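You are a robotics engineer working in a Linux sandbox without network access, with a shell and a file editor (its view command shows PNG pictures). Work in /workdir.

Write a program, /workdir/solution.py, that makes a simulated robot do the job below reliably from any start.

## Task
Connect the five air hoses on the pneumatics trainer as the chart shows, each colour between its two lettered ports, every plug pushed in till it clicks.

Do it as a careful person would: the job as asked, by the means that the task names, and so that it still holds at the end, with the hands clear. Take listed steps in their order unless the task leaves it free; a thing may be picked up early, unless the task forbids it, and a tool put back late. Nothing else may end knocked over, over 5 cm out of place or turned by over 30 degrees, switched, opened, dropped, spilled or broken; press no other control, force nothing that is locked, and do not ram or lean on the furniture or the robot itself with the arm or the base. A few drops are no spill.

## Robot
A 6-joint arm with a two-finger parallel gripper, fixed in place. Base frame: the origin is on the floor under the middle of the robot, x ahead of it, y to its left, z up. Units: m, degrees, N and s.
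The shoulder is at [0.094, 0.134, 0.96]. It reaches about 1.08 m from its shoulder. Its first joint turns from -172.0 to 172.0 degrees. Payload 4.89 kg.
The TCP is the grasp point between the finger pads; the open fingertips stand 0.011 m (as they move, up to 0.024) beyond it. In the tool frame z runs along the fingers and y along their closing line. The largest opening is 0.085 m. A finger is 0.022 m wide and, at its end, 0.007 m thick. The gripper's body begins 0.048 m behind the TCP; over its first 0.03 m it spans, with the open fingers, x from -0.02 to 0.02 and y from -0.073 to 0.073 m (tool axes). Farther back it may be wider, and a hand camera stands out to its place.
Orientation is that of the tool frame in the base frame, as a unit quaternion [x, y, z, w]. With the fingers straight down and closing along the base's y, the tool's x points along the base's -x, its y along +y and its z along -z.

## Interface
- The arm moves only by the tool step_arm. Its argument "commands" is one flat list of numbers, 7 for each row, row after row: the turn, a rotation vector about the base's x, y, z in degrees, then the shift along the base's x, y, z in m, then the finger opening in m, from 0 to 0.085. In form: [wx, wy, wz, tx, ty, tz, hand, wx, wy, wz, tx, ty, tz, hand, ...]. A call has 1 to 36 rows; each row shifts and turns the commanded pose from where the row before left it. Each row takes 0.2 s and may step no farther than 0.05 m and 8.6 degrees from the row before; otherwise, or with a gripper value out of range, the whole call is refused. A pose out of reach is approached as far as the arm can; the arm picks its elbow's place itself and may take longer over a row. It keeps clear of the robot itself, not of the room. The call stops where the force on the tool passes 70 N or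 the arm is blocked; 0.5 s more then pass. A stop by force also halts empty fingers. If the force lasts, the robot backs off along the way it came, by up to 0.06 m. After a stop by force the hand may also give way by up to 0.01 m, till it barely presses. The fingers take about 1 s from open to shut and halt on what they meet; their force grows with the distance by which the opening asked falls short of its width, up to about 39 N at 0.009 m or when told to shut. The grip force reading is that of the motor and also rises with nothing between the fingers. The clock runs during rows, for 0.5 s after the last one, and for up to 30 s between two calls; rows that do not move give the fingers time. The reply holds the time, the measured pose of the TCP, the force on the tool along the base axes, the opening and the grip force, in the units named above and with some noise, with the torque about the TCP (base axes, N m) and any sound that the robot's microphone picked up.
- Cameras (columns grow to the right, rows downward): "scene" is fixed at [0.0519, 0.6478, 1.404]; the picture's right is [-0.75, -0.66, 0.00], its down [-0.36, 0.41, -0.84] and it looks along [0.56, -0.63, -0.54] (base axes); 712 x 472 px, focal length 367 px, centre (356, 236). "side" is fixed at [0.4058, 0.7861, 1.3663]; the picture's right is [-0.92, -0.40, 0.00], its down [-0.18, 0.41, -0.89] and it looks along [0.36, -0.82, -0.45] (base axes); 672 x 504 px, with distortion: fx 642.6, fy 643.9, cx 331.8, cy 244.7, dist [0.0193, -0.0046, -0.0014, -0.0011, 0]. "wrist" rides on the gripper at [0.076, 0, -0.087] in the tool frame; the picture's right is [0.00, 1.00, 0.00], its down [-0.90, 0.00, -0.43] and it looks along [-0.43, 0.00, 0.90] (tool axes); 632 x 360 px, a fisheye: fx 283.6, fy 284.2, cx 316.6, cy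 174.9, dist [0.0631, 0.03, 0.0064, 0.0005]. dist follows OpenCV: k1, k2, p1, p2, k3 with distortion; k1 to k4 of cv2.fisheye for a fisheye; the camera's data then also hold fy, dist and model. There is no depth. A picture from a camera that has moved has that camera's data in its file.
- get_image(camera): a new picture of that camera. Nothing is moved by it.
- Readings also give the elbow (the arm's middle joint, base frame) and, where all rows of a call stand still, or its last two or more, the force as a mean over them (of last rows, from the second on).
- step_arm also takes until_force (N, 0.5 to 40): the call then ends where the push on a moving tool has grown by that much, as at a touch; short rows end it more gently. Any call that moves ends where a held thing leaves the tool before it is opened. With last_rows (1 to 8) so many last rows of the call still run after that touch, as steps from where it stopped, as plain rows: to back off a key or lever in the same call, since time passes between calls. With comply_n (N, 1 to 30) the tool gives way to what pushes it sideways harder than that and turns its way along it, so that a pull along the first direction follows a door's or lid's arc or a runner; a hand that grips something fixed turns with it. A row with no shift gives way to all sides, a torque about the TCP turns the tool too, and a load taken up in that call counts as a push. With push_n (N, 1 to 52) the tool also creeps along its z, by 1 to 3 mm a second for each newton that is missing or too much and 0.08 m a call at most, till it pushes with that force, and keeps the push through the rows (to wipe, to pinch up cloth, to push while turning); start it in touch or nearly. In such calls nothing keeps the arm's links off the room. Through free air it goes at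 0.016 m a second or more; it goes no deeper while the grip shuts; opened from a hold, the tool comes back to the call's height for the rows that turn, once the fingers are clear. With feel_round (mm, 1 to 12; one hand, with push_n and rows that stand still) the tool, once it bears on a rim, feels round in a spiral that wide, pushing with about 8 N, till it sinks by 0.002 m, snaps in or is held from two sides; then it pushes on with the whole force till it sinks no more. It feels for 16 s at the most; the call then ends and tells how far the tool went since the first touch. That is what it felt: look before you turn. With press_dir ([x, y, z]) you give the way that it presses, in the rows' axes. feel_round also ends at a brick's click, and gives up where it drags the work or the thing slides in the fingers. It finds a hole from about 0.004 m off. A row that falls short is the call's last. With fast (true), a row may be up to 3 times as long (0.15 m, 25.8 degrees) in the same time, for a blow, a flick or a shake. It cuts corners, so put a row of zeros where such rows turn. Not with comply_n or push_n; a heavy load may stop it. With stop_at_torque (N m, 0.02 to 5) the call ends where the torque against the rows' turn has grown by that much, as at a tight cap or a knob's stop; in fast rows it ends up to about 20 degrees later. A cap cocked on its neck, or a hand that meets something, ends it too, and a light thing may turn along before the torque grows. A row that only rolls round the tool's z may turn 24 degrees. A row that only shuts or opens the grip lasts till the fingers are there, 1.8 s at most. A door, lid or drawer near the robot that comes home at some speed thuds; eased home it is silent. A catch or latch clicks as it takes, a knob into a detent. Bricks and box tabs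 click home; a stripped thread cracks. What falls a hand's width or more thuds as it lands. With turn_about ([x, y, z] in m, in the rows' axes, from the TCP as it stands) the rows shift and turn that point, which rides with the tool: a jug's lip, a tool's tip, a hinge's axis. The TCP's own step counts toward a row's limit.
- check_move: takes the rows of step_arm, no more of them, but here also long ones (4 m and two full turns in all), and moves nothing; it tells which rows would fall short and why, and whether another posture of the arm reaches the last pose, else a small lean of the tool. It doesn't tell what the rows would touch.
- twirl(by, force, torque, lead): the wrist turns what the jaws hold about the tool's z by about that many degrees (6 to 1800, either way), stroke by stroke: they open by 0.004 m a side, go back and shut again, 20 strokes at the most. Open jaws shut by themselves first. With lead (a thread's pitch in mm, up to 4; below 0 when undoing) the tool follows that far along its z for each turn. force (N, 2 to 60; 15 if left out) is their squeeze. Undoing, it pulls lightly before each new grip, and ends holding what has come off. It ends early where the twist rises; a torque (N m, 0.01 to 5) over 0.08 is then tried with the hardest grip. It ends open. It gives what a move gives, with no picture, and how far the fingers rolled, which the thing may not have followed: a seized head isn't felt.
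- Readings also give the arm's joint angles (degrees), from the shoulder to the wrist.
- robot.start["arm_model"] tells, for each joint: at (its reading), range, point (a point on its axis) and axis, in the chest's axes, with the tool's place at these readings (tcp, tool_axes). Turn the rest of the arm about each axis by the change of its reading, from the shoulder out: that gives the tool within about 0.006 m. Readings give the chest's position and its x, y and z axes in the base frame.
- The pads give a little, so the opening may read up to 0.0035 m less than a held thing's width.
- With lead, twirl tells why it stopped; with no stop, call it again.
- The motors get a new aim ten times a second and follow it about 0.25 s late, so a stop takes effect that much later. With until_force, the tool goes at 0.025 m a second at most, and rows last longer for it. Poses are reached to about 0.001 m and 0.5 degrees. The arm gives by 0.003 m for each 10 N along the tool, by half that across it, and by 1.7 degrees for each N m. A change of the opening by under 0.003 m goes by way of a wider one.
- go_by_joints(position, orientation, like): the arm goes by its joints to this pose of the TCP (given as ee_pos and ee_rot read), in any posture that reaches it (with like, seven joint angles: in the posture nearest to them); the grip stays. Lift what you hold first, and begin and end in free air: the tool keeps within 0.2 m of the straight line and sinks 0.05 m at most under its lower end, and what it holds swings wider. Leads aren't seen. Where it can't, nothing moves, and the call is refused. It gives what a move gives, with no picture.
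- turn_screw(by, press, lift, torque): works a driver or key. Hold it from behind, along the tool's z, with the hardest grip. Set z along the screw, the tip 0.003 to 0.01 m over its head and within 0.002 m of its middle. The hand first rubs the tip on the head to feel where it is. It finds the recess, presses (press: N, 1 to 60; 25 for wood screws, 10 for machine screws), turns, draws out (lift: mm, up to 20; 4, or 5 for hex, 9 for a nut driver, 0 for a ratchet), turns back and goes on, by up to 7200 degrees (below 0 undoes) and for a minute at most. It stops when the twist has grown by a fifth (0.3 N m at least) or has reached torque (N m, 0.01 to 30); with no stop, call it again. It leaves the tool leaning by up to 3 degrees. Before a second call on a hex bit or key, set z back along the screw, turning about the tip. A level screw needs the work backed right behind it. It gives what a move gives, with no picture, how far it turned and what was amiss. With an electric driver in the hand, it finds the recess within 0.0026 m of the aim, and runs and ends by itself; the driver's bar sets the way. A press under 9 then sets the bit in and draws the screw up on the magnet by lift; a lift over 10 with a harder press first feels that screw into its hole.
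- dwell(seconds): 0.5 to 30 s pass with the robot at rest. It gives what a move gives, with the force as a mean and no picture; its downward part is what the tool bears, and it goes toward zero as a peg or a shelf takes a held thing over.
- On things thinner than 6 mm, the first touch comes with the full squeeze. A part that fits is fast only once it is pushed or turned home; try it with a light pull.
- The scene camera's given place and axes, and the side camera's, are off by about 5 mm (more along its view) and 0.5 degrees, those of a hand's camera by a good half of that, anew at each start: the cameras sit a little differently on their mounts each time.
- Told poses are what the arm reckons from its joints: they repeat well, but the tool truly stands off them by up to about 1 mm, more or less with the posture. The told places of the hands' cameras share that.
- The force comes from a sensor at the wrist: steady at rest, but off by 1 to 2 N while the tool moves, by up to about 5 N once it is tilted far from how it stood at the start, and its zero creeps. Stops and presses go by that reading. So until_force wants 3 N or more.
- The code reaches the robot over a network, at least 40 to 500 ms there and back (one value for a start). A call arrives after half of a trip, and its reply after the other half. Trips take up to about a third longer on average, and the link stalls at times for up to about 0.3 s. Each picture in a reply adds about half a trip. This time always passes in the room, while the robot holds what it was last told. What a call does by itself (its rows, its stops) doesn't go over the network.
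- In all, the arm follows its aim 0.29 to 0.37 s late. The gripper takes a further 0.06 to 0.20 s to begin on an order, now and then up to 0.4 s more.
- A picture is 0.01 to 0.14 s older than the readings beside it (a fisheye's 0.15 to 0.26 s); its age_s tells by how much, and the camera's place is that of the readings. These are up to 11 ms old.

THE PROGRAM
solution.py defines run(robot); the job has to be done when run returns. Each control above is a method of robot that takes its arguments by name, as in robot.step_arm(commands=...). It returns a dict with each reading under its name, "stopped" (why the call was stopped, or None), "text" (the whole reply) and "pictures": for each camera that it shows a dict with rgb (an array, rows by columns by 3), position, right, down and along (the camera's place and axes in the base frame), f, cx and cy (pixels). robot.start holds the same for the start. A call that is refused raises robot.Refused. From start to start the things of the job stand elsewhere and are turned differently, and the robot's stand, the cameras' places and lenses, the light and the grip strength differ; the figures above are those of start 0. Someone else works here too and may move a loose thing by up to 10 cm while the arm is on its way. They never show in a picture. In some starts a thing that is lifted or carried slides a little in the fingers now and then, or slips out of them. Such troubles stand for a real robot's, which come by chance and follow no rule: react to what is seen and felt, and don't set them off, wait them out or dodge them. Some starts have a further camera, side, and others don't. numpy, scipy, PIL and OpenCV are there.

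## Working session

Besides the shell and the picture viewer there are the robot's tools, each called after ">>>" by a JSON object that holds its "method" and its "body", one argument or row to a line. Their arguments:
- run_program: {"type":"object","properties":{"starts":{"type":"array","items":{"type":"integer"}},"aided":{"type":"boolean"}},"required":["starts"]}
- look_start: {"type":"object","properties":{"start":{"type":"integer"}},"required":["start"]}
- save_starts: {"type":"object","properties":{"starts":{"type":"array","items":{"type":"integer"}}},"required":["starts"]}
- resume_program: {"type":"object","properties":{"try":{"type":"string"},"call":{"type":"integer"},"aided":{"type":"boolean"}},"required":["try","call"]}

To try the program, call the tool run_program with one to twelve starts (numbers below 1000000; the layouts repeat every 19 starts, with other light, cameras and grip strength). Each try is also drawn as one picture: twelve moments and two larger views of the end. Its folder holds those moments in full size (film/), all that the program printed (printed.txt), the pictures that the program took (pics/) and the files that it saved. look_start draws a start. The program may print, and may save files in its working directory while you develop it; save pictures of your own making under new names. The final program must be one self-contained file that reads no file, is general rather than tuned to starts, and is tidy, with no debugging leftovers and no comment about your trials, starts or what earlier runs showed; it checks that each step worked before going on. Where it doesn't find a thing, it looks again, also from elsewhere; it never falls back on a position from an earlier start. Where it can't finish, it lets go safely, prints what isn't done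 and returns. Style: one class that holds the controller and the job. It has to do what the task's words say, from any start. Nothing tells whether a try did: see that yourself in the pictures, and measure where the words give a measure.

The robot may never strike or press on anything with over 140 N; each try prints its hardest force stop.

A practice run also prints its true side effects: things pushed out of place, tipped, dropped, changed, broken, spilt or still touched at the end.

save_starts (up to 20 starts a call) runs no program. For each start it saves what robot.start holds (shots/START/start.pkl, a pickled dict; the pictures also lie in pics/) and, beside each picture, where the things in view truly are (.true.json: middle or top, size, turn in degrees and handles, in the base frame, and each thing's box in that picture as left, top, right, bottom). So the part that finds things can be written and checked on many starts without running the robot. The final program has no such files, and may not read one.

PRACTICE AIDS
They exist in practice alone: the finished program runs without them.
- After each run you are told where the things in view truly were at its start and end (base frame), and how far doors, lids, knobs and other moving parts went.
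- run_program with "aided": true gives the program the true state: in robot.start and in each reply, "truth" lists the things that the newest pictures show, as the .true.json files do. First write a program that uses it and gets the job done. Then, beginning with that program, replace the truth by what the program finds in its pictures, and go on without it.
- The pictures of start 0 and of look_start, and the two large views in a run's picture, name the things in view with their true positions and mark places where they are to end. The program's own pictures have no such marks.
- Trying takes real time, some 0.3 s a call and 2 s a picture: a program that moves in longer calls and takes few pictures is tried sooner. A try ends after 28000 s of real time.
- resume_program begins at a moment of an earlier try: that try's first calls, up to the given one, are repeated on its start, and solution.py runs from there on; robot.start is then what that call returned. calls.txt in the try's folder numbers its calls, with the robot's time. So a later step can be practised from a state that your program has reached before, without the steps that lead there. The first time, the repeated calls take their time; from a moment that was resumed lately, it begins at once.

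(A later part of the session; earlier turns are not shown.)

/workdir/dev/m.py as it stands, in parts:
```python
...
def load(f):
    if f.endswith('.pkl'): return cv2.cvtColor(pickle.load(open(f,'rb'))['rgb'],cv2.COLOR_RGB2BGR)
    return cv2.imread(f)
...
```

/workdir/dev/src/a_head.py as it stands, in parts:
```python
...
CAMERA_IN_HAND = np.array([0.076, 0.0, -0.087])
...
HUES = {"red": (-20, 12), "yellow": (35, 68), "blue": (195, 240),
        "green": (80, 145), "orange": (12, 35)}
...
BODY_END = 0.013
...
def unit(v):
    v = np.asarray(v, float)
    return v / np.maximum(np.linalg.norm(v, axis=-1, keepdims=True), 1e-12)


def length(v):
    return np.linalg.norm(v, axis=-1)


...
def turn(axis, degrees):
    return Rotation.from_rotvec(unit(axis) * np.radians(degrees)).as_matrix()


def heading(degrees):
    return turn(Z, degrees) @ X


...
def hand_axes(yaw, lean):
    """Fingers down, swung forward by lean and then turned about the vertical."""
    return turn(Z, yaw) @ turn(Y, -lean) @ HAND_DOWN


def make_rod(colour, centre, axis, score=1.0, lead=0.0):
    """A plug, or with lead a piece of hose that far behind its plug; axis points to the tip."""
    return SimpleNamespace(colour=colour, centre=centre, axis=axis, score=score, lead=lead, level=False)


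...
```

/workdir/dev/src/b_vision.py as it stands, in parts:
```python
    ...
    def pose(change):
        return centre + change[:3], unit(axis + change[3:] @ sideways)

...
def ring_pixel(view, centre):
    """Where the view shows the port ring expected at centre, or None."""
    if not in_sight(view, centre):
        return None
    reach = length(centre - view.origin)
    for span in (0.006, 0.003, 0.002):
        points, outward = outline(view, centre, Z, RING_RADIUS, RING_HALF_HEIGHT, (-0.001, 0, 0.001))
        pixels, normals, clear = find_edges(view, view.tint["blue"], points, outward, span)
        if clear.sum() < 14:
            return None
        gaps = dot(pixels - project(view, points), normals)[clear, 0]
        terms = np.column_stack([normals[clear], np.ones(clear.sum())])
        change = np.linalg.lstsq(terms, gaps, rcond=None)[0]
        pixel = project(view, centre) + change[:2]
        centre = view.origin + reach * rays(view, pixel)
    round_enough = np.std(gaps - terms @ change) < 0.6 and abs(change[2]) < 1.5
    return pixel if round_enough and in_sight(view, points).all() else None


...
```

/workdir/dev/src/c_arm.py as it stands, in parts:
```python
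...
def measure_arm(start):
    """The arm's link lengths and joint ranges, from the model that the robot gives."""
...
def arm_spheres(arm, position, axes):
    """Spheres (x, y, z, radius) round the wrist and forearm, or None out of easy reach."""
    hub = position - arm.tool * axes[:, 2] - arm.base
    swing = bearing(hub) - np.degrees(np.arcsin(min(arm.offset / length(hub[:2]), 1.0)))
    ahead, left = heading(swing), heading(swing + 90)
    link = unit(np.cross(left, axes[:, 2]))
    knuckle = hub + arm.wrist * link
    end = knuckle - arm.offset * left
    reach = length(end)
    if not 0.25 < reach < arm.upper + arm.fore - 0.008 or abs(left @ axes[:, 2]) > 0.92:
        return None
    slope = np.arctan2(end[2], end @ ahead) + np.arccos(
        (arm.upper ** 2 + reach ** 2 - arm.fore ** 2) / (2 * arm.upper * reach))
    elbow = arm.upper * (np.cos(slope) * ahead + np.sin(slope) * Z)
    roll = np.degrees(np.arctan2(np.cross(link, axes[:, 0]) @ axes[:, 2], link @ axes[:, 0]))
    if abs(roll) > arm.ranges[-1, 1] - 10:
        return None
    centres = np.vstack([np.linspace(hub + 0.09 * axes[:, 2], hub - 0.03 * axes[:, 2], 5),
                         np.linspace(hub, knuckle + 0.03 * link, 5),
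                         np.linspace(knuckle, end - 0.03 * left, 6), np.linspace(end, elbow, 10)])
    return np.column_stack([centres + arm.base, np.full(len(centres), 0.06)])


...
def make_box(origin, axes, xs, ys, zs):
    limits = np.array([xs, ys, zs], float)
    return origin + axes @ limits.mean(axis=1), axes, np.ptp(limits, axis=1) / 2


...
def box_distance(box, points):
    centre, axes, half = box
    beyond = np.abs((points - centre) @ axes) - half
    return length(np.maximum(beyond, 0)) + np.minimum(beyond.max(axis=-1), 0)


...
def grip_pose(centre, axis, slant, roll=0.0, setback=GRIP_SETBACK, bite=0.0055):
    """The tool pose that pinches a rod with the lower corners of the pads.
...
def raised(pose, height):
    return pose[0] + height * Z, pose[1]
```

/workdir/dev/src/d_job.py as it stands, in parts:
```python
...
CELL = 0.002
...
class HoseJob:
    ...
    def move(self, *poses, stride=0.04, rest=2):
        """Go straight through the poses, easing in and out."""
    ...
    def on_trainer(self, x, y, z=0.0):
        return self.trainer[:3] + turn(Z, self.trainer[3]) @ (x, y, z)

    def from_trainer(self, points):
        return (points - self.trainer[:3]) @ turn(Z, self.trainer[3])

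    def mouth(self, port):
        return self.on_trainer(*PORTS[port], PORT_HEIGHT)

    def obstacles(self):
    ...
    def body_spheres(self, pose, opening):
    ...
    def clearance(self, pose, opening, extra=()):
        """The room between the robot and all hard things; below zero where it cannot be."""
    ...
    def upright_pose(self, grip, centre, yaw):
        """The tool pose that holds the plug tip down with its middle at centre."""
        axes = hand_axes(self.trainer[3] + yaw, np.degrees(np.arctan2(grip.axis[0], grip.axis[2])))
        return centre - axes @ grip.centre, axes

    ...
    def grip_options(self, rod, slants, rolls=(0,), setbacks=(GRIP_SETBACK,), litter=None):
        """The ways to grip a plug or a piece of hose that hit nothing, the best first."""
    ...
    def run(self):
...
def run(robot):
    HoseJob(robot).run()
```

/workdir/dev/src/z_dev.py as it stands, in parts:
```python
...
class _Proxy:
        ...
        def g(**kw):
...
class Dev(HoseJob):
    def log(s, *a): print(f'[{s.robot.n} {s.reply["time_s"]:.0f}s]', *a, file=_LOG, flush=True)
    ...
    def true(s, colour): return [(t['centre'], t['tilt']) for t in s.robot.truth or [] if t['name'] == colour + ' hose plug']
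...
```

>>> {"method": "run_program", "body": {
  "starts": [1,2,3,4,5,12],
  "aided": true
}}

```text
start 1: the program crashed; ended at 28 s after 19 calls; force stops 0; side effects: none; picture: runs/013_start1/film.png
truly, at the start (base frame, m): red air hose middle [0.938, -0.164, 0.853]; red hose plug middle [0.84, -0.154, 0.856], turned -171.0 degrees; red hose plug middle [0.843, -0.194, 0.856], turned 163.0 degrees; yellow air hose middle [0.783, 0.478, 0.859]; yellow hose plug middle [0.684, 0.481, 0.856], turned 8.0 degrees; yellow hose plug middle [0.693, 0.442, 0.856], turned -150.0 degrees; blue air hose middle [0.838, -0.304, 0.853]; blue hose plug middle [0.741, -0.291, 0.856], turned -176.0 degrees; blue hose plug middle [0.744, -0.331, 0.856], turned -155.0 degrees; green air hose middle [0.874, 0.468, 0.853]; green hose plug middle [0.784, 0.508, 0.856], turned 98.0 degrees; green hose plug middle [0.775, 0.469, 0.856], turned 157.0 degrees; orange air hose middle [0.793, 0.368, 0.853]; orange hose plug middle [0.695, 0.381, 0.856], turned -174.0 degrees; orange hose plug middle [0.698, 0.341, 0.856], turned 179.0 degrees; pneumatics trainer middle [0.795, 0.096, 0.879], turned -94.0 degrees
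truly, at the end (base frame, m): red air hose middle [0.938, -0.164, 0.853]; red hose plug middle [0.84, -0.154, 0.856], turned -171.0 degrees; red hose plug middle [0.843, -0.194, 0.856], turned 163.0 degrees; yellow air hose middle [0.783, 0.478, 0.859]; yellow hose plug middle [0.684, 0.481, 0.856], turned 8.0 degrees; yellow hose plug middle [0.693, 0.442, 0.856], turned -150.0 degrees; blue air hose middle [0.838, -0.304, 0.853]; blue hose plug middle [0.741, -0.291, 0.856], turned -176.0 degrees; blue hose plug middle [0.744, -0.331, 0.856], turned -155.0 degrees; green air hose middle [0.874, 0.468, 0.853]; green hose plug middle [0.784, 0.508, 0.856], turned 98.0 degrees; green hose plug middle [0.775, 0.469, 0.856], turned 157.0 degrees; orange air hose middle [0.793, 0.368, 0.853]; orange hose plug middle [0.695, 0.381, 0.856], turned -174.0 degrees; orange hose plug middle [0.698, 0.341, 0.856], turned 179.0 degrees; pneumatics trainer middle [0.795, 0.096, 0.879], turned -94.0 degrees
Traceback (most recent call last):
  File "solution.py", line 1484, in run
    try: j.run()
         ~~~~~^^
  File "solution.py", line 1416, in run
    self.connect_all()
    ~~~~~~~~~~~~~~~~^^
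  File "solution.py", line 1401, in connect_all
    self.survey()
    ~~~~~~~~~~~^^
  File "solution.py", line 1457, in survey
    super().survey(); s.log('survey', s.trainer, s.mount, s.circuit)
    ~~~~~~~~~~~~~~^^
  File "solution.py", line 877, in survey
    self.scan(self.on_trainer(0.03, 0.39 * side), Y, HUES, height=0.3)
    ~~~~~~~~~^^^^^^^^^^^^^^^^^^^^^^^^^^^^^^^^^^^^^^^^^^^^^^^^^^^^^^^^^
TypeError: HoseJob.scan() got multiple values for argument 'height'

start 2: the program crashed; ended at 33 s after 19 calls; force stops 0; side effects: none; picture: runs/013_start2/film.png
truly, at the start (base frame, m): red air hose middle [0.695, -0.309, 0.853]; red hose plug middle [0.596, -0.313, 0.856], turned -159.0 degrees; red hose plug middle [0.607, -0.351, 0.856], turned -168.0 degrees; yellow air hose middle [0.851, 0.326, 0.853]; yellow hose plug middle [0.756, 0.352, 0.856], turned 180.0 degrees; yellow hose plug middle [0.754, 0.312, 0.857], turned 176.0 degrees; blue air hose middle [0.758, -0.416, 0.853]; blue hose plug middle [0.67, -0.374, 0.856], turned 166.0 degrees; blue hose plug middle [0.661, -0.412, 0.856], turned -173.0 degrees; green air hose middle [0.681, 0.304, 0.854]; green hose plug middle [0.592, 0.343, 0.856], turned -148.0 degrees; green hose plug middle [0.584, 0.303, 0.856], turned 119.0 degrees; orange air hose middle [0.709, 0.24, 0.853]; orange hose plug middle [0.611, 0.253, 0.856], turned 176.0 degrees; orange hose plug middle [0.614, 0.214, 0.856], turned 177.0 degrees
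truly, at the end (base frame, m): red air hose middle [0.695, -0.309, 0.853]; red hose plug middle [0.596, -0.313, 0.856], turned -159.0 degrees; red hose plug middle [0.607, -0.351, 0.856], turned -168.0 degrees; yellow air hose middle [0.851, 0.326, 0.853]; yellow hose plug middle [0.756, 0.352, 0.856], turned 180.0 degrees; yellow hose plug middle [0.754, 0.312, 0.857], turned 176.0 degrees; blue air hose middle [0.758, -0.416, 0.853]; blue hose plug middle [0.67, -0.374, 0.856], turned 166.0 degrees; blue hose plug middle [0.661, -0.412, 0.856], turned -173.0 degrees; green air hose middle [0.681, 0.304, 0.854]; green hose plug middle [0.592, 0.343, 0.856], turned -148.0 degrees; green hose plug middle [0.584, 0.303, 0.856], turned 119.0 degrees; orange air hose middle [0.709, 0.24, 0.853]; orange hose plug middle [0.611, 0.253, 0.856], turned 176.0 degrees; orange hose plug middle [0.614, 0.214, 0.856], turned 177.0 degrees; pneumatics trainer middle [0.701, -0.06, 0.879], turned -94.0 degrees
Traceback (most recent call last):
  File "solution.py", line 1484, in run
    try: j.run()
         ~~~~~^^
  File "solution.py", line 1416, in run
    self.connect_all()
    ~~~~~~~~~~~~~~~~^^
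  File "solution.py", line 1401, in connect_all
    self.survey()
    ~~~~~~~~~~~^^
  File "solution.py", line 1457, in survey
    super().survey(); s.log('survey', s.trainer, s.mount, s.circuit)
    ~~~~~~~~~~~~~~^^
  File "solution.py", line 877, in survey
    self.scan(self.on_trainer(0.03, 0.39 * side), Y, HUES, height=0.3)
    ~~~~~~~~~^^^^^^^^^^^^^^^^^^^^^^^^^^^^^^^^^^^^^^^^^^^^^^^^^^^^^^^^^
TypeError: HoseJob.scan() got multiple values for argument 'height'

start 3: the program crashed; ended at 29 s after 19 calls; force stops 0; side effects: none; picture: runs/013_start3/film.png
truly, at the start (base frame, m): red air hose middle [0.741, -0.347, 0.853]; red hose plug middle [0.645, -0.324, 0.856], turned -79.0 degrees; red hose plug middle [0.644, -0.364, 0.856], turned 156.0 degrees; yellow air hose middle [0.841, 0.315, 0.853]; yellow hose plug middle [0.748, 0.349, 0.856], turned 174.0 degrees; yellow hose plug middle [0.743, 0.311, 0.856], turned 180.0 degrees; blue air hose middle [0.807, -0.413, 0.853]; blue hose plug middle [0.712, -0.434, 0.856], turned -156.0 degrees; blue hose plug middle [0.728, -0.471, 0.856], turned -134.0 degrees; green air hose middle [0.734, 0.278, 0.853]; green hose plug middle [0.659, 0.341, 0.856], turned 167.0 degrees; green hose plug middle [0.64, 0.306, 0.856], turned 139.0 degrees; orange air hose middle [0.833, 0.233, 0.853]; orange hose plug middle [0.736, 0.219, 0.856], turned 86.0 degrees; orange hose plug middle [0.75, 0.181, 0.856], turned -166.0 degrees; pneumatics trainer middle [0.688, -0.07, 0.879], turned -90.0 degrees
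truly, at the end (base frame, m): red air hose middle [0.741, -0.347, 0.853]; red hose plug middle [0.645, -0.324, 0.856], turned -79.0 degrees; red hose plug middle [0.644, -0.364, 0.856], turned 156.0 degrees; yellow air hose middle [0.841, 0.315, 0.853]; yellow hose plug middle [0.748, 0.349, 0.856], turned 174.0 degrees; yellow hose plug middle [0.743, 0.311, 0.856], turned 180.0 degrees; blue air hose middle [0.807, -0.413, 0.853]; blue hose plug middle [0.712, -0.434, 0.856], turned -156.0 degrees; blue hose plug middle [0.728, -0.471, 0.856], turned -134.0 degrees; green air hose middle [0.734, 0.278, 0.853]; green hose plug middle [0.659, 0.341, 0.856], turned 167.0 degrees; green hose plug middle [0.64, 0.306, 0.856], turned 139.0 degrees; orange air hose middle [0.833, 0.233, 0.853]; orange hose plug middle [0.736, 0.219, 0.856], turned 86.0 degrees; orange hose plug middle [0.75, 0.181, 0.856], turned -166.0 degrees; pneumatics trainer middle [0.688, -0.07, 0.879], turned -90.0 degrees
Traceback (most recent call last):
  File "solution.py", line 1484, in run
    try: j.run()
         ~~~~~^^
  File "solution.py", line 1416, in run
    self.connect_all()
    ~~~~~~~~~~~~~~~~^^
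  File "solution.py", line 1401, in connect_all
    self.survey()
    ~~~~~~~~~~~^^
  File "solution.py", line 1457, in survey
    super().survey(); s.log('survey', s.trainer, s.mount, s.circuit)
    ~~~~~~~~~~~~~~^^
  File "solution.py", line 877, in survey
    self.scan(self.on_trainer(0.03, 0.39 * side), Y, HUES, height=0.3)
    ~~~~~~~~~^^^^^^^^^^^^^^^^^^^^^^^^^^^^^^^^^^^^^^^^^^^^^^^^^^^^^^^^^
TypeError: HoseJob.scan() got multiple values for argument 'height'

start 4: the program crashed; ended at 33 s after 19 calls; force stops 0; side effects: none; picture: runs/013_start4/film.png
truly, at the start (base frame, m): red air hose middle [0.835, -0.254, 0.853]; red hose plug middle [0.735, -0.254, 0.856], turned -174.0 degrees; red hose plug middle [0.746, -0.292, 0.856], turned -161.0 degrees; yellow air hose middle [0.957, 0.315, 0.853]; yellow hose plug middle [0.863, 0.347, 0.856], turned 174.0 degrees; yellow hose plug middle [0.858, 0.307, 0.856], turned 167.0 degrees; blue air hose middle [0.922, -0.406, 0.853]; blue hose plug middle [0.841, -0.35, 0.856], turned 157.0 degrees; blue hose plug middle [0.826, -0.387, 0.856], turned 178.0 degrees; green air hose middle [0.954, 0.397, 0.853]; green hose plug middle [0.866, 0.441, 0.856], turned 155.0 degrees; green hose plug middle [0.856, 0.402, 0.856], turned 152.0 degrees; orange air hose middle [0.883, 0.269, 0.853]; orange hose plug middle [0.786, 0.287, 0.856], turned -177.0 degrees; orange hose plug middle [0.787, 0.247, 0.856], turned 175.0 degrees; pneumatics trainer middle [0.786, -0.006, 0.879], turned -95.0 degrees
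truly, at the end (base frame, m): red air hose middle [0.835, -0.254, 0.853]; red hose plug middle [0.735, -0.254, 0.856], turned -174.0 degrees; red hose plug middle [0.746, -0.292, 0.856], turned -161.0 degrees; yellow air hose middle [0.957, 0.315, 0.853]; yellow hose plug middle [0.863, 0.347, 0.856], turned 174.0 degrees; yellow hose plug middle [0.858, 0.307, 0.856], turned 167.0 degrees; blue air hose middle [0.922, -0.406, 0.853]; blue hose plug middle [0.841, -0.35, 0.856], turned 157.0 degrees; blue hose plug middle [0.826, -0.387, 0.856], turned 178.0 degrees; green air hose middle [0.954, 0.397, 0.853]; green hose plug middle [0.866, 0.441, 0.856], turned 155.0 degrees; green hose plug middle [0.856, 0.402, 0.856], turned 152.0 degrees; orange air hose middle [0.883, 0.269, 0.853]; orange hose plug middle [0.786, 0.287, 0.856], turned -177.0 degrees; orange hose plug middle [0.787, 0.247, 0.856], turned 175.0 degrees; pneumatics trainer middle [0.786, -0.006, 0.879], turned -95.0 degrees
Traceback (most recent call last):
  File "solution.py", line 1484, in run
    try: j.run()
         ~~~~~^^
  File "solution.py", line 1416, in run
    self.connect_all()
    ~~~~~~~~~~~~~~~~^^
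  File "solution.py", line 1401, in connect_all
    self.survey()
    ~~~~~~~~~~~^^
  File "solution.py", line 1457, in survey
    super().survey(); s.log('survey', s.trainer, s.mount, s.circuit)
    ~~~~~~~~~~~~~~^^
  File "solution.py", line 877, in survey
    self.scan(self.on_trainer(0.03, 0.39 * side), Y, HUES, height=0.3)
    ~~~~~~~~~^^^^^^^^^^^^^^^^^^^^^^^^^^^^^^^^^^^^^^^^^^^^^^^^^^^^^^^^^
TypeError: HoseJob.scan() got multiple values for argument 'height'

start 5: the program crashed; ended at 30 s after 19 calls; force stops 0; side effects: none; picture: runs/013_start5/film.png
truly, at the start (base frame, m): red air hose middle [0.803, -0.329, 0.853]; red hose plug middle [0.708, -0.301, 0.856], turned 179.0 degrees; red hose plug middle [0.705, -0.341, 0.856], turned 153.0 degrees; yellow air hose middle [0.729, 0.242, 0.853]; yellow hose plug middle [0.632, 0.255, 0.856], turned -170.0 degrees; yellow hose plug middle [0.634, 0.215, 0.856], turned 178.0 degrees; blue air hose middle [0.751, -0.457, 0.853]; blue hose plug middle [0.665, -0.411, 0.856], turned 163.0 degrees; blue hose plug middle [0.654, -0.449, 0.856], turned -175.0 degrees; green air hose middle [0.895, 0.382, 0.853]; green hose plug middle [0.8, 0.41, 0.856], turned 119.0 degrees; green hose plug middle [0.815, 0.372, 0.856], turned -95.0 degrees; orange air hose middle [0.882, 0.199, 0.853]; orange hose plug middle [0.785, 0.215, 0.856], turned 180.0 degrees; orange hose plug middle [0.787, 0.175, 0.856], turned 177.0 degrees; pneumatics trainer middle [0.753, -0.063, 0.879], turned -90.0 degrees
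truly, at the end (base frame, m): red air hose middle [0.803, -0.329, 0.853]; red hose plug middle [0.708, -0.301, 0.856], turned 179.0 degrees; red hose plug middle [0.705, -0.341, 0.856], turned 153.0 degrees; yellow air hose middle [0.729, 0.242, 0.853]; yellow hose plug middle [0.632, 0.255, 0.856], turned -170.0 degrees; yellow hose plug middle [0.634, 0.215, 0.856], turned 178.0 degrees; blue air hose middle [0.751, -0.457, 0.853]; blue hose plug middle [0.665, -0.411, 0.856], turned 163.0 degrees; blue hose plug middle [0.654, -0.449, 0.856], turned -175.0 degrees; green air hose middle [0.895, 0.382, 0.853]; green hose plug middle [0.8, 0.41, 0.856], turned 119.0 degrees; green hose plug middle [0.815, 0.372, 0.856], turned -95.0 degrees; orange air hose middle [0.882, 0.199, 0.853]; orange hose plug middle [0.785, 0.215, 0.856], turned 180.0 degrees; orange hose plug middle [0.787, 0.175, 0.856], turned 177.0 degrees; pneumatics trainer middle [0.753, -0.063, 0.879], turned -90.0 degrees
Traceback (most recent call last):
  File "solution.py", line 1484, in run
    try: j.run()
         ~~~~~^^
  File "solution.py", line 1416, in run
    self.connect_all()
    ~~~~~~~~~~~~~~~~^^
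  File "solution.py", line 1401, in connect_all
    self.survey()
    ~~~~~~~~~~~^^
  File "solution.py", line 1457, in survey
    super().survey(); s.log('survey', s.trainer, s.mount, s.circuit)
    ~~~~~~~~~~~~~~^^
  File "solution.py", line 877, in survey
    self.scan(self.on_trainer(0.03, 0.39 * side), Y, HUES, height=0.3)
    ~~~~~~~~~^^^^^^^^^^^^^^^^^^^^^^^^^^^^^^^^^^^^^^^^^^^^^^^^^^^^^^^^^
TypeError: HoseJob.scan() got multiple values for argument 'height'

start 12: the program crashed; ended at 31 s after 19 calls; force stops 0; side effects: none; picture: runs/013_start12/film.png
truly, at the start (base frame, m): red air hose middle [0.877, -0.363, 0.853]; red hose plug middle [0.779, -0.364, 0.856], turned -164.0 degrees; red hose plug middle [0.787, -0.403, 0.857], turned -167.0 degrees; yellow air hose middle [0.883, 0.192, 0.854]; yellow hose plug middle [0.803, 0.252, 0.856], turned -103.0 degrees; yellow hose plug middle [0.787, 0.214, 0.857], turned -26.0 degrees; blue air hose middle [0.723, -0.387, 0.853]; blue hose plug middle [0.635, -0.358, 0.856], turned 139.0 degrees; blue hose plug middle [0.657, -0.392, 0.856], turned -60.0 degrees; green air hose middle [0.766, 0.268, 0.853]; green hose plug middle [0.692, 0.332, 0.856], turned 150.0 degrees; green hose plug middle [0.673, 0.297, 0.856], turned 134.0 degrees; orange air hose middle [0.782, 0.174, 0.853]; orange hose plug middle [0.683, 0.178, 0.856], turned -151.0 degrees; orange hose plug middle [0.69, 0.139, 0.856], turned 175.0 degrees
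truly, at the end (base frame, m): red air hose middle [0.877, -0.363, 0.853]; red hose plug middle [0.779, -0.364, 0.856], turned -164.0 degrees; red hose plug middle [0.787, -0.403, 0.857], turned -167.0 degrees; yellow air hose middle [0.883, 0.192, 0.854]; yellow hose plug middle [0.803, 0.252, 0.856], turned -103.0 degrees; yellow hose plug middle [0.787, 0.214, 0.857], turned -26.0 degrees; blue air hose middle [0.723, -0.387, 0.853]; blue hose plug middle [0.635, -0.358, 0.856], turned 139.0 degrees; blue hose plug middle [0.657, -0.392, 0.856], turned -60.0 degrees; green air hose middle [0.766, 0.268, 0.853]; green hose plug middle [0.692, 0.332, 0.856], turned 150.0 degrees; green hose plug middle [0.673, 0.297, 0.856], turned 134.0 degrees; orange air hose middle [0.782, 0.174, 0.853]; orange hose plug middle [0.683, 0.178, 0.856], turned -151.0 degrees; orange hose plug middle [0.69, 0.139, 0.856], turned 175.0 degrees; pneumatics trainer middle [0.747, -0.102, 0.879], turned -90.0 degrees
Traceback (most recent call last):
  File "solution.py", line 1484, in run
    try: j.run()
         ~~~~~^^
  File "solution.py", line 1416, in run
    self.connect_all()
    ~~~~~~~~~~~~~~~~^^
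  File "solution.py", line 1401, in connect_all
    self.survey()
    ~~~~~~~~~~~^^
  File "solution.py", line 1457, in survey
    super().survey(); s.log('survey', s.trainer, s.mount, s.circuit)
    ~~~~~~~~~~~~~~^^
  File "solution.py", line 877, in survey
    self.scan(self.on_trainer(0.03, 0.39 * side), Y, HUES, height=0.3)
    ~~~~~~~~~^^^^^^^^^^^^^^^^^^^^^^^^^^^^^^^^^^^^^^^^^^^^^^^^^^^^^^^^^
TypeError: HoseJob.scan() got multiple values for argument 'height'
```

```bash
cd /workdir; cat > dev/sum.sh <<'E'
#!/bin/bash
cd /workdir; n=${1:-$(ls -d runs/*|tail -1|cut -c6-8)}
for r in runs/${n}_*; do echo "## $r $(grep -oE 'inserted .|rest' $r/log.txt | sed 's/inserted //;s/rest/_/' | tr -d '\n') feel=$(grep -c 'since the first' $r/log.txt)"; grep -E "FAIL|heard: [pt]|left the|caught|confirm|inspect|short" $r/log.txt | cut -c1-130; done
E
chmod +x dev/sum.sh; dev/sum.sh
```

```text
## runs/013_start1  feel=0
## runs/013_start12  feel=0
## runs/013_start2  feel=0
## runs/013_start3  feel=0
## runs/013_start4  feel=0
## runs/013_start5  feel=0
```

```bash
cd /workdir && sed -i 's/0.39 \* side), Y, HUES, height/0.39 * side), Y, height/' dev/src/d_job.py && cat > dev/mock.py <<'E'
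import pickle,json,glob,sys,time,inspect as I,collections
for f in sorted(glob.glob('/workdir/dev/src/[a-d]_*.py')): exec(compile(open(f).read(),f,'exec'))
np.set_printoptions(precision=3,suppress=True)
fit_plug=lambda v,c,ce,ax,**k:(ce,ax); plug_score=lambda *a:[1.0]; fit_trainer=lambda v,p,m,**k:(p,m,99)
class R:
    class Refused(Exception): pass
    def __init__(s,n):
        s.start=pickle.load(open(f'/workdir/shots/{n}/start.pkl','rb')); s.p=np.array(s.start['ee_pos']); s.R=Rotation.from_quat(s.start['ee_rot']); s.bad=collections.Counter(); s.worst={}; s.rows=0
    def step_arm(s,commands,**k):
        who=[f.function for f in I.stack(0)[2:6] if f.function not in('move','creep','send','travel')][0]
        for r in np.reshape(commands,(-1,7)):
            assert length(r[:3])<=8.6 and length(r[3:6])<=0.05,(who,r)
            s.p=s.p+r[3:6]; s.R=Rotation.from_rotvec(r[:3],degrees=True)*s.R; s.rows+=1
            if s.job.trainer is not None and s.rows%2:
                c=s.job.clearance((s.p,s.R.as_matrix()),s.job.opening)
                if c<(-0.0065 if who in('pick','set_fingers') else -0.001): s.bad[who]+=1; s.worst[who]=round(float(min(s.worst.get(who,0),c)),3)
        return dict(ee_pos=s.p,ee_rot=s.R.as_quat(),width=max(r[6],0.014),stopped=None,wrist_force=[0,0,0])
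class J(HoseJob):
    def log(s,*a):
        if a[0]=='rest': s.story+='_'
    def look(s): return SimpleNamespace(origin=s.pose[0]+s.pose[1]@CAMERA_IN_HAND)
    def find_trainer(s):
        s.move((s.arm.base+(0.55,0.1,0.24),hand_axes(0,12))); s.trainer=s.T; s.table=0.85; return []
    def read_chart(s):
        s.circuit={'red':['E','A'],'yellow':['F','G'],'blue':['H','B'],'green':['J','C'],'orange':['K','D']}
        ax=turn(Z,s.T[3]); s.chart=[make_box(s.on_trainer(0.135,0,0),ax@turn(Y,30),(-0.006,0.02),(-0.218,0.218),(0,0.325))]; return []
    def take_in(s,views):
        s.views=views; s.sighted=[make_rod(p.colour,p.centre.copy(),p.axis.copy()) for p in s.W]
        for c in HUES:
            s.litter[c][:]=False
            for p in s.W:
                if p.colour==c:
                    s.whereabouts[c]=p.centre,p.axis
                    for t in np.arange(-0.14,0.02,0.002):
                        i=((p.centre+t*p.axis)[:2]-s.corner)/CELL; w=3 if t>-0.02 else 1; i=i.astype(int); s.litter[c][i[0]-w:i[0]+w,i[1]-w:i[1]+w]=True
    def confirm_trainer(s,v): pass
    def check_grip(s,v): pass
    def inspect(s): s.in_doubt=False
    def hanging_plug(s,c): return s.pose[0]+(0.07,0,-0.29)
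    def pick(s,g):
        super().pick(g); s.W.remove(min(s.W,key=lambda p:length(p.centre-g.rod.centre))) if 0 else s.W.pop(int(np.argmin([length(p.centre-g.rod.centre) for p in s.W]))); s.story+=f' {g.style[0]}'
        g.centre=(g.rod.centre-grip_pose(g.rod.centre,g.rod.axis,*g.style)[0])@s.pose[1]
    def lay_tail(s,port):
        c=s.held.rod.colour; super().lay_tail(port); s.W=[p for p in s.W if p.colour!=c]+[make_rod(c,*s.whereabouts[c])]
    def lay_down(s):
        c=s.held.rod.colour; super().lay_down(); s.W.append(make_rod(c,*s.whereabouts[c]))
    def push_home(s,port,w):
        if FAIL and port not in s.failed: s.nf+=1; (s.nf%4==0) and s.failed.add(port); return False
        s.story+=port; return True
FAIL=int(sys.argv[1])
for n in map(int,sys.argv[2:]):
    T={}
    for f in glob.glob(f'/workdir/shots/{n}/**/*.true.json',recursive=True):
        d=json.load(open(f)); d=d if isinstance(d,list) else [v for v in d.values() if isinstance(v,list)][0]
        for t in d: T[t['name'],tuple(t['centre'])]=t
    tr=[t for k,t in T.items() if 'trainer' in k[0]]
    tr=tr or {2:[dict(centre=[.701,-.06],yaw=-94)],12:[dict(centre=[.747,-.102],yaw=-90)]}.get(n)
    if not tr: print(n,'no trainer'); continue
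    r=R(n); j=J(r); r.job=j; j.story=''; j.failed=set(); j.nf=0; j.T=np.array([*tr[0]['centre'][:2],0.85,tr[0]['yaw']+90]); j.W=[]
    for c in HUES:
        P=np.array([k[1] for k in T if k[0]==c+' hose plug']); H=[k[1] for k in T if k[0]==c+' air hose']
        ax=unit((P.mean(0)-H[0])*(1,1,0)) if H else -X
        j.W+=[make_rod(c,np.array([*p[:2],0.8565]),ax) for p in P]
    t=time.time(); out=[]; print_=print; print=lambda *a:out.append(a[0]); j.run(); print=print_
    print(n,j.T[:2],j.story,r.worst,dict(r.bad),set(o for o in out if 'All five' not in o and 'not click' not in o) or '',f'{time.time()-t:.0f}s',flush=True)
E
(python3 dev/mock.py 0 0 1 2 3 4 5 6 7 8 9 > /tmp/a.txt 2>&1 &  python3 dev/mock.py 0 10 11 12 13 14 15 16 17 18 >/tmp/b.txt 2>&1; wait); cat /tmp/a.txt /tmp/b.txt | tail -30
```

```text
3 [ 0.688 -0.07 ]  45J 0_ 45C 40B 45H 35D 45K 30F 45G 45A 45E {'lay_tail': -1.0, 'insert': -1.0, 'withdraw': -1.0} {'lay_tail': 3, 'insert': 1, 'withdraw': 17}  6s
Traceback (most recent call last):
  File "/workdir/dev/mock.py", line 64, in <module>
    t=time.time(); out=[]; print_=print; print=lambda *a:out.append(a[0]); j.run(); print=print_
                                                                           ~~~~~^^
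  File "/workdir/dev/src/d_job.py", line 819, in run
    self.connect_all()
    ~~~~~~~~~~~~~~~~^^
  File "/workdir/dev/src/d_job.py", line 808, in connect_all
    self.advance(colour)
    ~~~~~~~~~~~~^^^^^^^^
  File "/workdir/dev/src/d_job.py", line 762, in advance
    self.pick(self.any_grip(plugs, litter))
              ~~~~~~~~~~~~~^^^^^^^^^^^^^^^
  File "/workdir/dev/src/d_job.py", line 774, in any_grip
    rods = plugs + [rod for plug in plugs for rod in trace_hose(self.views, plug)]
                                                     ~~~~~~~~~~^^^^^^^^^^^^^^^^^^
  File "/workdir/dev/src/b_vision.py", line 228, in trace_hose
    images = [cv2.GaussianBlur(view.mask[plug.colour], (0, 0), 1.3) for view in views]
                               ^^^^^^^^^
AttributeError: 'types.SimpleNamespace' object has no attribute 'mask'
10 [0.765 0.092]  0_ 45J 45C 35B 45H 0_ 45D 45K 30F 45G 45A 45E {} {}  8s
11 no trainer
12 [ 0.747 -0.102]  45J 45C 40B 45H 45D 45K 35F 45G 0_ 45A 45E {} {}  7s
13 no trainer
14 no trainer
15 [0.699 0.027]  45J 45C 45B 45H 40D 45K 0_ 40F 45G 45A 45E {} {}  7s
16 [ 0.754 -0.114]  30J 0_ 45C 0_ 45B 45H 45D 30K 45F 45G 30A 45E {} {}  8s
17 no trainer
18 no trainer
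```

```bash
cd /workdir && head -4 /tmp/a.txt && python3 - <<'E'
import pickle,glob
for f in sorted(glob.glob('/workdir/dev/src/[a-c]_*.py')): exec(open(f).read())
np.set_printoptions(precision=3,suppress=True)
for n in range(19):
    a=measure_arm(pickle.load(open(f'/workdir/shots/{n}/start.pkl','rb'))); print(n,a.base,end='; ')
print(a)
a=measure_arm(pickle.load(open(f'/workdir/shots/4/start.pkl','rb')))
for c in ([0.866,0.441,0.8565],[0.856,0.402,0.8565]):
    print([(s,arm_spheres(a,*grip_pose(np.array(c),heading(165),s)) is not None) for s in (15,0,-15,-30,-40)])
E
```

```text
0 [ 0.735 -0.063]  0_ 45J 45C 0_ 45B 45H 45D 45K 15_ 45F 45G 0_ 45A 45E {} {}  9s
1 [0.795 0.096]  0_ 45J 45C 35B 45H 35D 45K 0_ 45F 45G 0_ 40A 45E {} {}  11s
2 [ 0.701 -0.06 ]  45J -30_ 35C 35B 45H 45D 45K 0_ 40F 45G 45A 45E {} {}  8s
3 [ 0.688 -0.07 ]  45J 0_ 45C 40B 45H 35D 45K 30F 45G 45A 45E {'lay_tail': -1.0, 'insert': -1.0, 'withdraw': -1.0} {'lay_tail': 3, 'insert': 1, 'withdraw': 17}  6s
0 [0.06 0.   0.96]; 1 [0.06 0.   0.96]; 2 [ 0.06 -0.    0.96]; 3 [0.06 0.   0.96]; 4 [0.06 0.   0.96]; 5 [0.06 0.   0.96]; 6 [0.06 0.   0.96]; 7 [0.06 0.   0.96]; 8 [0.06 0.   0.96]; 9 [ 0.06 -0.    0.96]; 10 [0.06 0.   0.96]; 11 [ 0.06 -0.    0.96]; 12 [0.06 0.   0.96]; 13 [0.06 0.   0.96]; 14 [0.06 0.   0.96]; 15 [0.06 0.   0.96]; 16 [0.06 0.   0.96]; 17 [0.06 0.   0.96]; 18 [ 0.06 -0.    0.96]; namespace(base=array([ 0.06, -0.  ,  0.96]), upper=np.float64(0.42495605955808535), fore=np.float64(0.3920116625674477), offset=np.float64(0.13399484999999997), wrist=np.float64(0.10004508000000002), tool=np.float64(0.24206118), ranges=array([[-170.,  170.],
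       [ -95.,  112.],
       [   0.,    0.],
       [   2.,  164.],
       [ -66.,  273.],
       [-170.,  170.],
       [-175.,  175.]]))
[(15, False), (0, False), (-15, True), (-30, True), (-40, True)]
[(15, False), (0, True), (-15, True), (-30, True), (-40, True)]
```

```bash
cd /workdir && python3 - <<'E'
s=open('dev/mock.py').read()
s=s.replace("fit_plug=lambda","trace_hose=lambda *a:[]; fit_plug=lambda")
s=s.replace("    if not tr: print(n,'no trainer'); continue\n","""    if not tr:
        ys=[k[1] for k in T if 'hose plug' in k[0]]; ys=np.array(ys); y=(ys[ys[:,1]>0,1].min()+ys[ys[:,1]<0,1].max())/2; tr=[dict(centre=[ys[:,0].mean()+0.01,y],yaw=-90)]
""")
s=s.replace("s.bad[who]+=1;","s.bad[who]+=1; s.bad[who]==1 and c==-1 and sys.stderr.write(f'  {who} {s.job.story[-4:]} {s.p} {s.R.as_matrix()[:,2]}\\n');")
open('dev/mock.py','w').write(s)
E
(python3 dev/mock.py 0 3 4 5 6 7 8 9 > /tmp/a.txt 2>&1 &  python3 dev/mock.py 0 11 13 14 17 18 >/tmp/b.txt 2>&1; python3 dev/mock.py 1 1 2 >>/tmp/b.txt 2>&1; wait); cat /tmp/a.txt /tmp/b.txt | tail -30 | cut -c1-250
```

```text
  lay_tail K 30 [0.571 0.07  0.976] [ 0.838  0.01  -0.545]
  insert K 30 [0.575 0.05  0.954] [ 0.866 -0.    -0.5  ]
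  withdraw  30F [0.585 0.05  0.966] [ 0.866 -0.    -0.5  ]
3 [ 0.688 -0.07 ]  45J 0_ 45C 40B 45H 35D 45K 30F 45G 45A 45E {'lay_tail': -1.0, 'insert': -1.0, 'withdraw': -1.0} {'lay_tail': 3, 'insert': 1, 'withdraw': 17}  6s
4 [ 0.786 -0.006]  0_ 45J 45C 0_ 35B 0_ 45D 45K 0_ 45F 45G 40A 45E 35H {} {} {'blue hose: its plugs cannot be gripped; trying again'} 16s
5 [ 0.753 -0.063]  0_ 40J 45C 35B 45H 0_ 45D 45K 45F 45G 35A 45E {} {}  9s
6 [0.745 0.031]  0_ 35J 0_ 45C 45B 45H 45D 45K 0_ 40F 45G 35A 45E {} {}  10s
7 [0.706 0.089]  45J 45C 45B 45H 40D 45K 0_ 35F 45G 45A 45E {} {}  8s
8 [ 0.85  -0.059]  -15_ 45J 45C 0_ 45B 45H 0_ 45D 45K 0_ 45F 45G 0_ 45A 45E {} {}  14s
  lay_tail _ 45 [ 0.553 -0.066  0.958] [ 0.703 -0.05  -0.709]
  insert _ 45 [ 0.556 -0.065  0.958] [ 0.705 -0.049 -0.707]
9 [0.68  0.032]  0_ 45J 45C 30B -15_ 45H 45D 45K 45F 45G 45A 45E {'lay_tail': -1.0, 'insert': -1.0} {'lay_tail': 1, 'insert': 1}  8s
11 [ 0.686 -0.066]  0_ 45J 45C 0_ 45B 45H 45D 45K 45F 45G 45A 45E {} {}  8s
13 [0.79  0.044]  0_ 45J 45C 0_ 35B 35H 0_ 45D 45K 0_ 45F 45G 0_ 45A 45E {} {}  11s
14 [ 0.707 -0.118]  45J 30B 45H 45D 45K 45F 45G 0_ 45A 45E 0_ 0_ 0_ 0_ 0_ 0_ 0_ 0_ {} {} {'green hose: its plugs cannot be gripped; trying again', 'Not done: no plug in C'} 17s
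  lay_tail _ 45 [ 0.517 -0.132  0.961] [ 0.693 -0.008 -0.721]
  insert _ 45 [ 0.516 -0.12   0.958] [ 0.707 -0.    -0.707]
  withdraw  45J [ 0.514 -0.12   1.002] [ 0.707  0.    -0.707]
  carry_tethered B 45 [ 0.528 -0.039  0.991] [ 0.683 -0.183 -0.707]
17 [ 0.633 -0.015]  30_ 45J 45C 45B 45H 45D 45K 45F 45G 40A 45E {'lay_tail': -1.0, 'insert': -1.0, 'withdraw': -1.0, 'carry_tethered': -1.0} {'lay_tail': 5, 'insert': 8, 'withdraw': 29, 'carry_tethered': 6}  7s
18 [0.82  0.121]  -15_ 45J 45C 40B 0_ 45D 45K -15_ 45F 45G 0_ 45A 45E 35H {} {} {'blue hose: its plugs cannot be gripped; trying again'} 17s
1 [0.795 0.096]  0_ 45_ 45J 45_ 45C 35_ 45B 45_ 45H 35_ 45D 45_ 45K 0_ 45_ 45F 45_ 45G 0_ 40_ 45A 45_ 45E {'<genexpr>': -0.006} {'<genexpr>': 6}  19s
2 [ 0.701 -0.06 ]  45_ 45J -30_ 35_ 45C 35_ 35B 45_ 45H 45_ 15_ 45D 45_ 45K 0_ 40_ 45F 45_ 45G 45_ 45A 45_ 45E {'<genexpr>': -0.006} {'<genexpr>': 4}  17s
```

```bash
cd /workdir && python3 - <<'E'
s=open('dev/mock.py').read()
s=s.replace("        if a[0]=='rest': s.story+='_'\n","        if a[0]=='rest': s.story+='_'\n        if V and a[0] in ('rest','tail') and len(s.story)<V: sys.stderr.write(f'  {a} {[s.from_trainer(p.centre)[:2] for p in s.W if s.from_trainer(p.centre)[1]*a[-1 if a[0]==\"tail\" else 1][1]>0]}\\n'.replace('array',''))\n")
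s=s.replace("FAIL=int","import os; V=int(os.environ.get('V',0)); FAIL=int")
open('dev/mock.py','w').write(s)
E
(V=18 python3 dev/mock.py 0 4 18 > /tmp/a.txt 2>&1 &  V=6 python3 dev/mock.py 0 14 3 >/tmp/b.txt 2>&1;  wait); cat /tmp/a.txt /tmp/b.txt | tail -30 | cut -c1-220
```

```text
  ('rest', ([-0.045,  0.47 ,  0.006]), ([-0.326,  0.945,  0.   ])) [([0.046, 0.358]), ([0.044, 0.318]), ([0.041, 0.452]), ([-0.026,  0.292]), ([-0.021,  0.252])]
  ('tail', 'J', ([-0.063, -0.309,  0.007])) [([-0.029, -0.252]), ([-0.015, -0.288]), ([ 0.085, -0.338]), ([ 0.073, -0.376])]
  ('rest', ([-0.075, -0.33 ,  0.006]), ([-0.869,  0.494,  0.   ])) [([-0.029, -0.252]), ([-0.015, -0.288]), ([ 0.073, -0.376])]
  ('tail', 'B', ([0.007, 0.308, 0.007])) [([0.046, 0.358]), ([0.044, 0.318]), ([-0.026,  0.292]), ([-0.021,  0.252])]
4 [ 0.786 -0.006]  0_ 45J 45C 0_ 35B 0_ 45D 45K 0_ 45F 45G 40A 45E 35H {} {} {'blue hose: its plugs cannot be gripped; trying again'} 16s
  ('rest', ([-0.075,  0.25 ,  0.006]), ([ 0.304, -0.953,  0.   ])) [([0.053, 0.337]), ([0.051, 0.296]), ([-0.024,  0.406]), ([-0.028,  0.306]), ([-0.024,  0.268])]
  ('tail', 'J', ([-0.045, -0.31 ,  0.007])) [([ 0.015, -0.268]), ([ 0.021, -0.306]), ([-0.077, -0.396]), ([-0.064, -0.433])]
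  ('tail', 'B', ([0.007, 0.308, 0.007])) [([0.053, 0.337]), ([0.051, 0.296]), ([-0.028,  0.306]), ([-0.024,  0.268])]
18 [0.82  0.121]  -15_ 45J 45C 40B 0_ 45D 45K -15_ 45F 45G 0_ 45A 45E 35H {} {} {'blue hose: its plugs cannot be gripped; trying again'} 17s
  ('tail', 'J', ([-0.063, -0.309,  0.007])) [([ 0.039, -0.252]), ([ 0.045, -0.29 ]), ([-0.041, -0.269]), ([-0.029, -0.306])]
14 [ 0.707 -0.118]  45J 30B 45H 45D 45K 45F 45G 0_ 45A 45E 0_ 0_ 0_ 0_ 0_ 0_ 0_ 0_ {} {} {'green hose: its plugs cannot be gripped; trying again', 'Not done: no plug in C'} 18s
  ('tail', 'J', ([-0.009, -0.307,  0.007])) [([-0.043, -0.254]), ([-0.044, -0.294]), ([ 0.024, -0.364]), ([ 0.04 , -0.401])]
  lay_tail K 30 [0.571 0.07  0.976] [ 0.838  0.01  -0.545]
  insert K 30 [0.575 0.05  0.954] [ 0.866 -0.    -0.5  ]
  withdraw  30F [0.585 0.05  0.966] [ 0.866 -0.    -0.5  ]
3 [ 0.688 -0.07 ]  45J 0_ 45C 40B 45H 35D 45K 30F 45G 45A 45E {'lay_tail': -1.0, 'insert': -1.0, 'withdraw': -1.0} {'lay_tail': 3, 'insert': 1, 'withdraw': 17}  7s
```

```bash
cd /workdir && sed -i 's/if not 0.25 < reach/if not 0.19 < reach/' dev/src/c_arm.py && cat > /tmp/d.py <<'E'
import sys; sys.argv=['x','0','14']
exec(open('/workdir/dev/mock.py').read())
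p=j.W[0]; print(j.from_trainer(p.centre),p.axis); j.sighted=[]
G=j.grip_options(p,(45,40,30)); print(len(G))
for g in G:
  for yaw in range(-60,61,15):
    pose=j.upright_pose(g,j.mouth('C')+BODY_END*Z,yaw); print(yaw,[round(j.clearance(raised(pose,u),0.026),4).item() if arm_spheres(j.arm,*raised(pose,u)) is not None else None for u in (0,0.1)],end=' ')
  print()
E
python3 /tmp/d.py
```

```text
14 [ 0.707 -0.118]  45J 30B 45H 45D 45K 45F 45G 0_ 45A 45E 0_ 0_ 0_ 0_ 0_ 0_ 0_ 0_ {} {} {'green hose: its plugs cannot be gripped; trying again', 'Not done: no plug in C'} 18s
[-0.075 -0.31   0.006] [-0.145 -0.989  0.   ]
1
-60 [-0.0087, 0.0369] -45 [-0.0258, 0.0343] -30 [-0.0193, 0.0416] -15 [-0.0044, 0.0508] 0 [-0.0031, 0.0441] 15 [-0.0042, 0.0414] 30 [-0.0115, 0.0364] 45 [-0.0287, 0.0343] 60 [-0.0043, 0.0373] 
```

```bash
cd /workdir && cat > /tmp/d.py <<'E'
import pickle,glob
src=''.join(open(f).read() for f in sorted(glob.glob('/workdir/dev/src/[a-c]_*.py')))
src=src.replace("""    if not 0.19 < reach < arm.upper + arm.fore - 0.008 or abs(left @ axes[:, 2]) > 0.92:
        return None""","""    if not 0.19 < reach < arm.upper + arm.fore - 0.008: return 'R'
    if abs(left @ axes[:, 2]) > 0.92: return 'S'""").replace("""- 10:
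        return None""","""- 10: return 'o'""")
exec(src)
a=measure_arm(pickle.load(open(f'/workdir/shots/4/start.pkl','rb')))
print(' '*18,''.join(f'{b:<6d}' for b in range(0,360,30)))
for c in ([0.56,-0.33],[0.64,-0.43],[0.70,-0.43],[0.78,-0.37],[0.66,-0.22],[0.6,0.3],[0.72,0.2],[0.78,0.43],[0.84,0.26]):
  for s in (45,35):
    o=''
    for b in range(0,360,5):
        r=arm_spheres(a,*grip_pose(np.array([*c,0.8565]),heading(b),s)); o+=r if isinstance(r,str) else ('.' if (r[:,2]-r[:,3]).min()>0.85 else 't')
    print(f'{str(c):15s}',s,o)
E
python3 /tmp/d.py
```

```text
                   0     30    60    90    120   150   180   210   240   270   300   330   
[0.56, -0.33]   45 ............................................................oooooo......
[0.56, -0.33]   35 .............................................................ooooo......
[0.64, -0.43]   45 ......................RRRRRRRRRRRRRR........................oooooo......
[0.64, -0.43]   35 ............................................................oooooo......
[0.7, -0.43]    45 ..................RRRRRRRRRRRRRRRRRRRRRRR....................oooooo.....
[0.7, -0.43]    35 .....................RRRRRRRRRRRRRRRRR.......................oooooo.....
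[0.78, -0.37]   45 .................RRRRRRRRRRRRRRRRRRRRRRRRRRR..................oooooo....
[0.78, -0.37]   35 ...................RRRRRRRRRRRRRRRRRRRRRRRR...................oooooo....
[0.66, -0.22]   45 ...............................................................oooooo...
[0.66, -0.22]   35 ...............................................................oooooo...
[0.6, 0.3]      45 .oooooo.................................................................
[0.6, 0.3]      35 .oooooo.................................................................
[0.72, 0.2]     45 ooooo..................................R...............................o
[0.72, 0.2]     35 oooo...................................................................o
[0.78, 0.43]    45 ..oooooo...................RRRRRRRRRRRRRRRRRRRRRRRRRRRRRRR..............
[0.78, 0.43]    35 ..oooooo....................RRRRRRRRRRRRRRRRRRRRRRRRRRRR................
[0.84, 0.26]    45 oooooo....................RRRRRRRRRRRRRRRRRRRRRRRRRRRR.................o
[0.84, 0.26]    35 ooooo......................RRRRRRRRRRRRRRRRRRRRRRRRRR..................o
```

```bash
cd /workdir && cat > /tmp/d.py <<'E'
import sys; sys.argv=['x','0','14']
exec(open('/workdir/dev/mock.py').read())
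p=j.W[0]; j.sighted=[]
for s in (45,40,35,30):
    pose=grip_pose(p.centre,p.axis,s); S=j.body_spheres(pose,0.021); D=np.array([box_distance(b,S[:,:3])-S[:,3] for b in j.obstacles()]); k=np.unravel_index(D.argmin(),D.shape); print(s,D.min(),k,len(S),j.from_trainer(S[k[1],:3]),S[k[1],3])
print(j.grip_options(p,(45,40,30))[0].style)
E
python3 /tmp/d.py | tail -5
```

```text
45 -0.020559293076572817 (np.int64(16), np.int64(576)) 602 [-0.057 -0.189  0.133] 0.06
40 -0.006041009165458626 (np.int64(16), np.int64(576)) 602 [-0.059 -0.2    0.143] 0.06
35 0.00826848375478248 (np.int64(16), np.int64(576)) 602 [-0.061 -0.212  0.151] 0.06
30 0.022280328309182945 (np.int64(16), np.int64(576)) 602 [-0.062 -0.224  0.159] 0.06
(30, 0, 0.0055, 0.0055)
```

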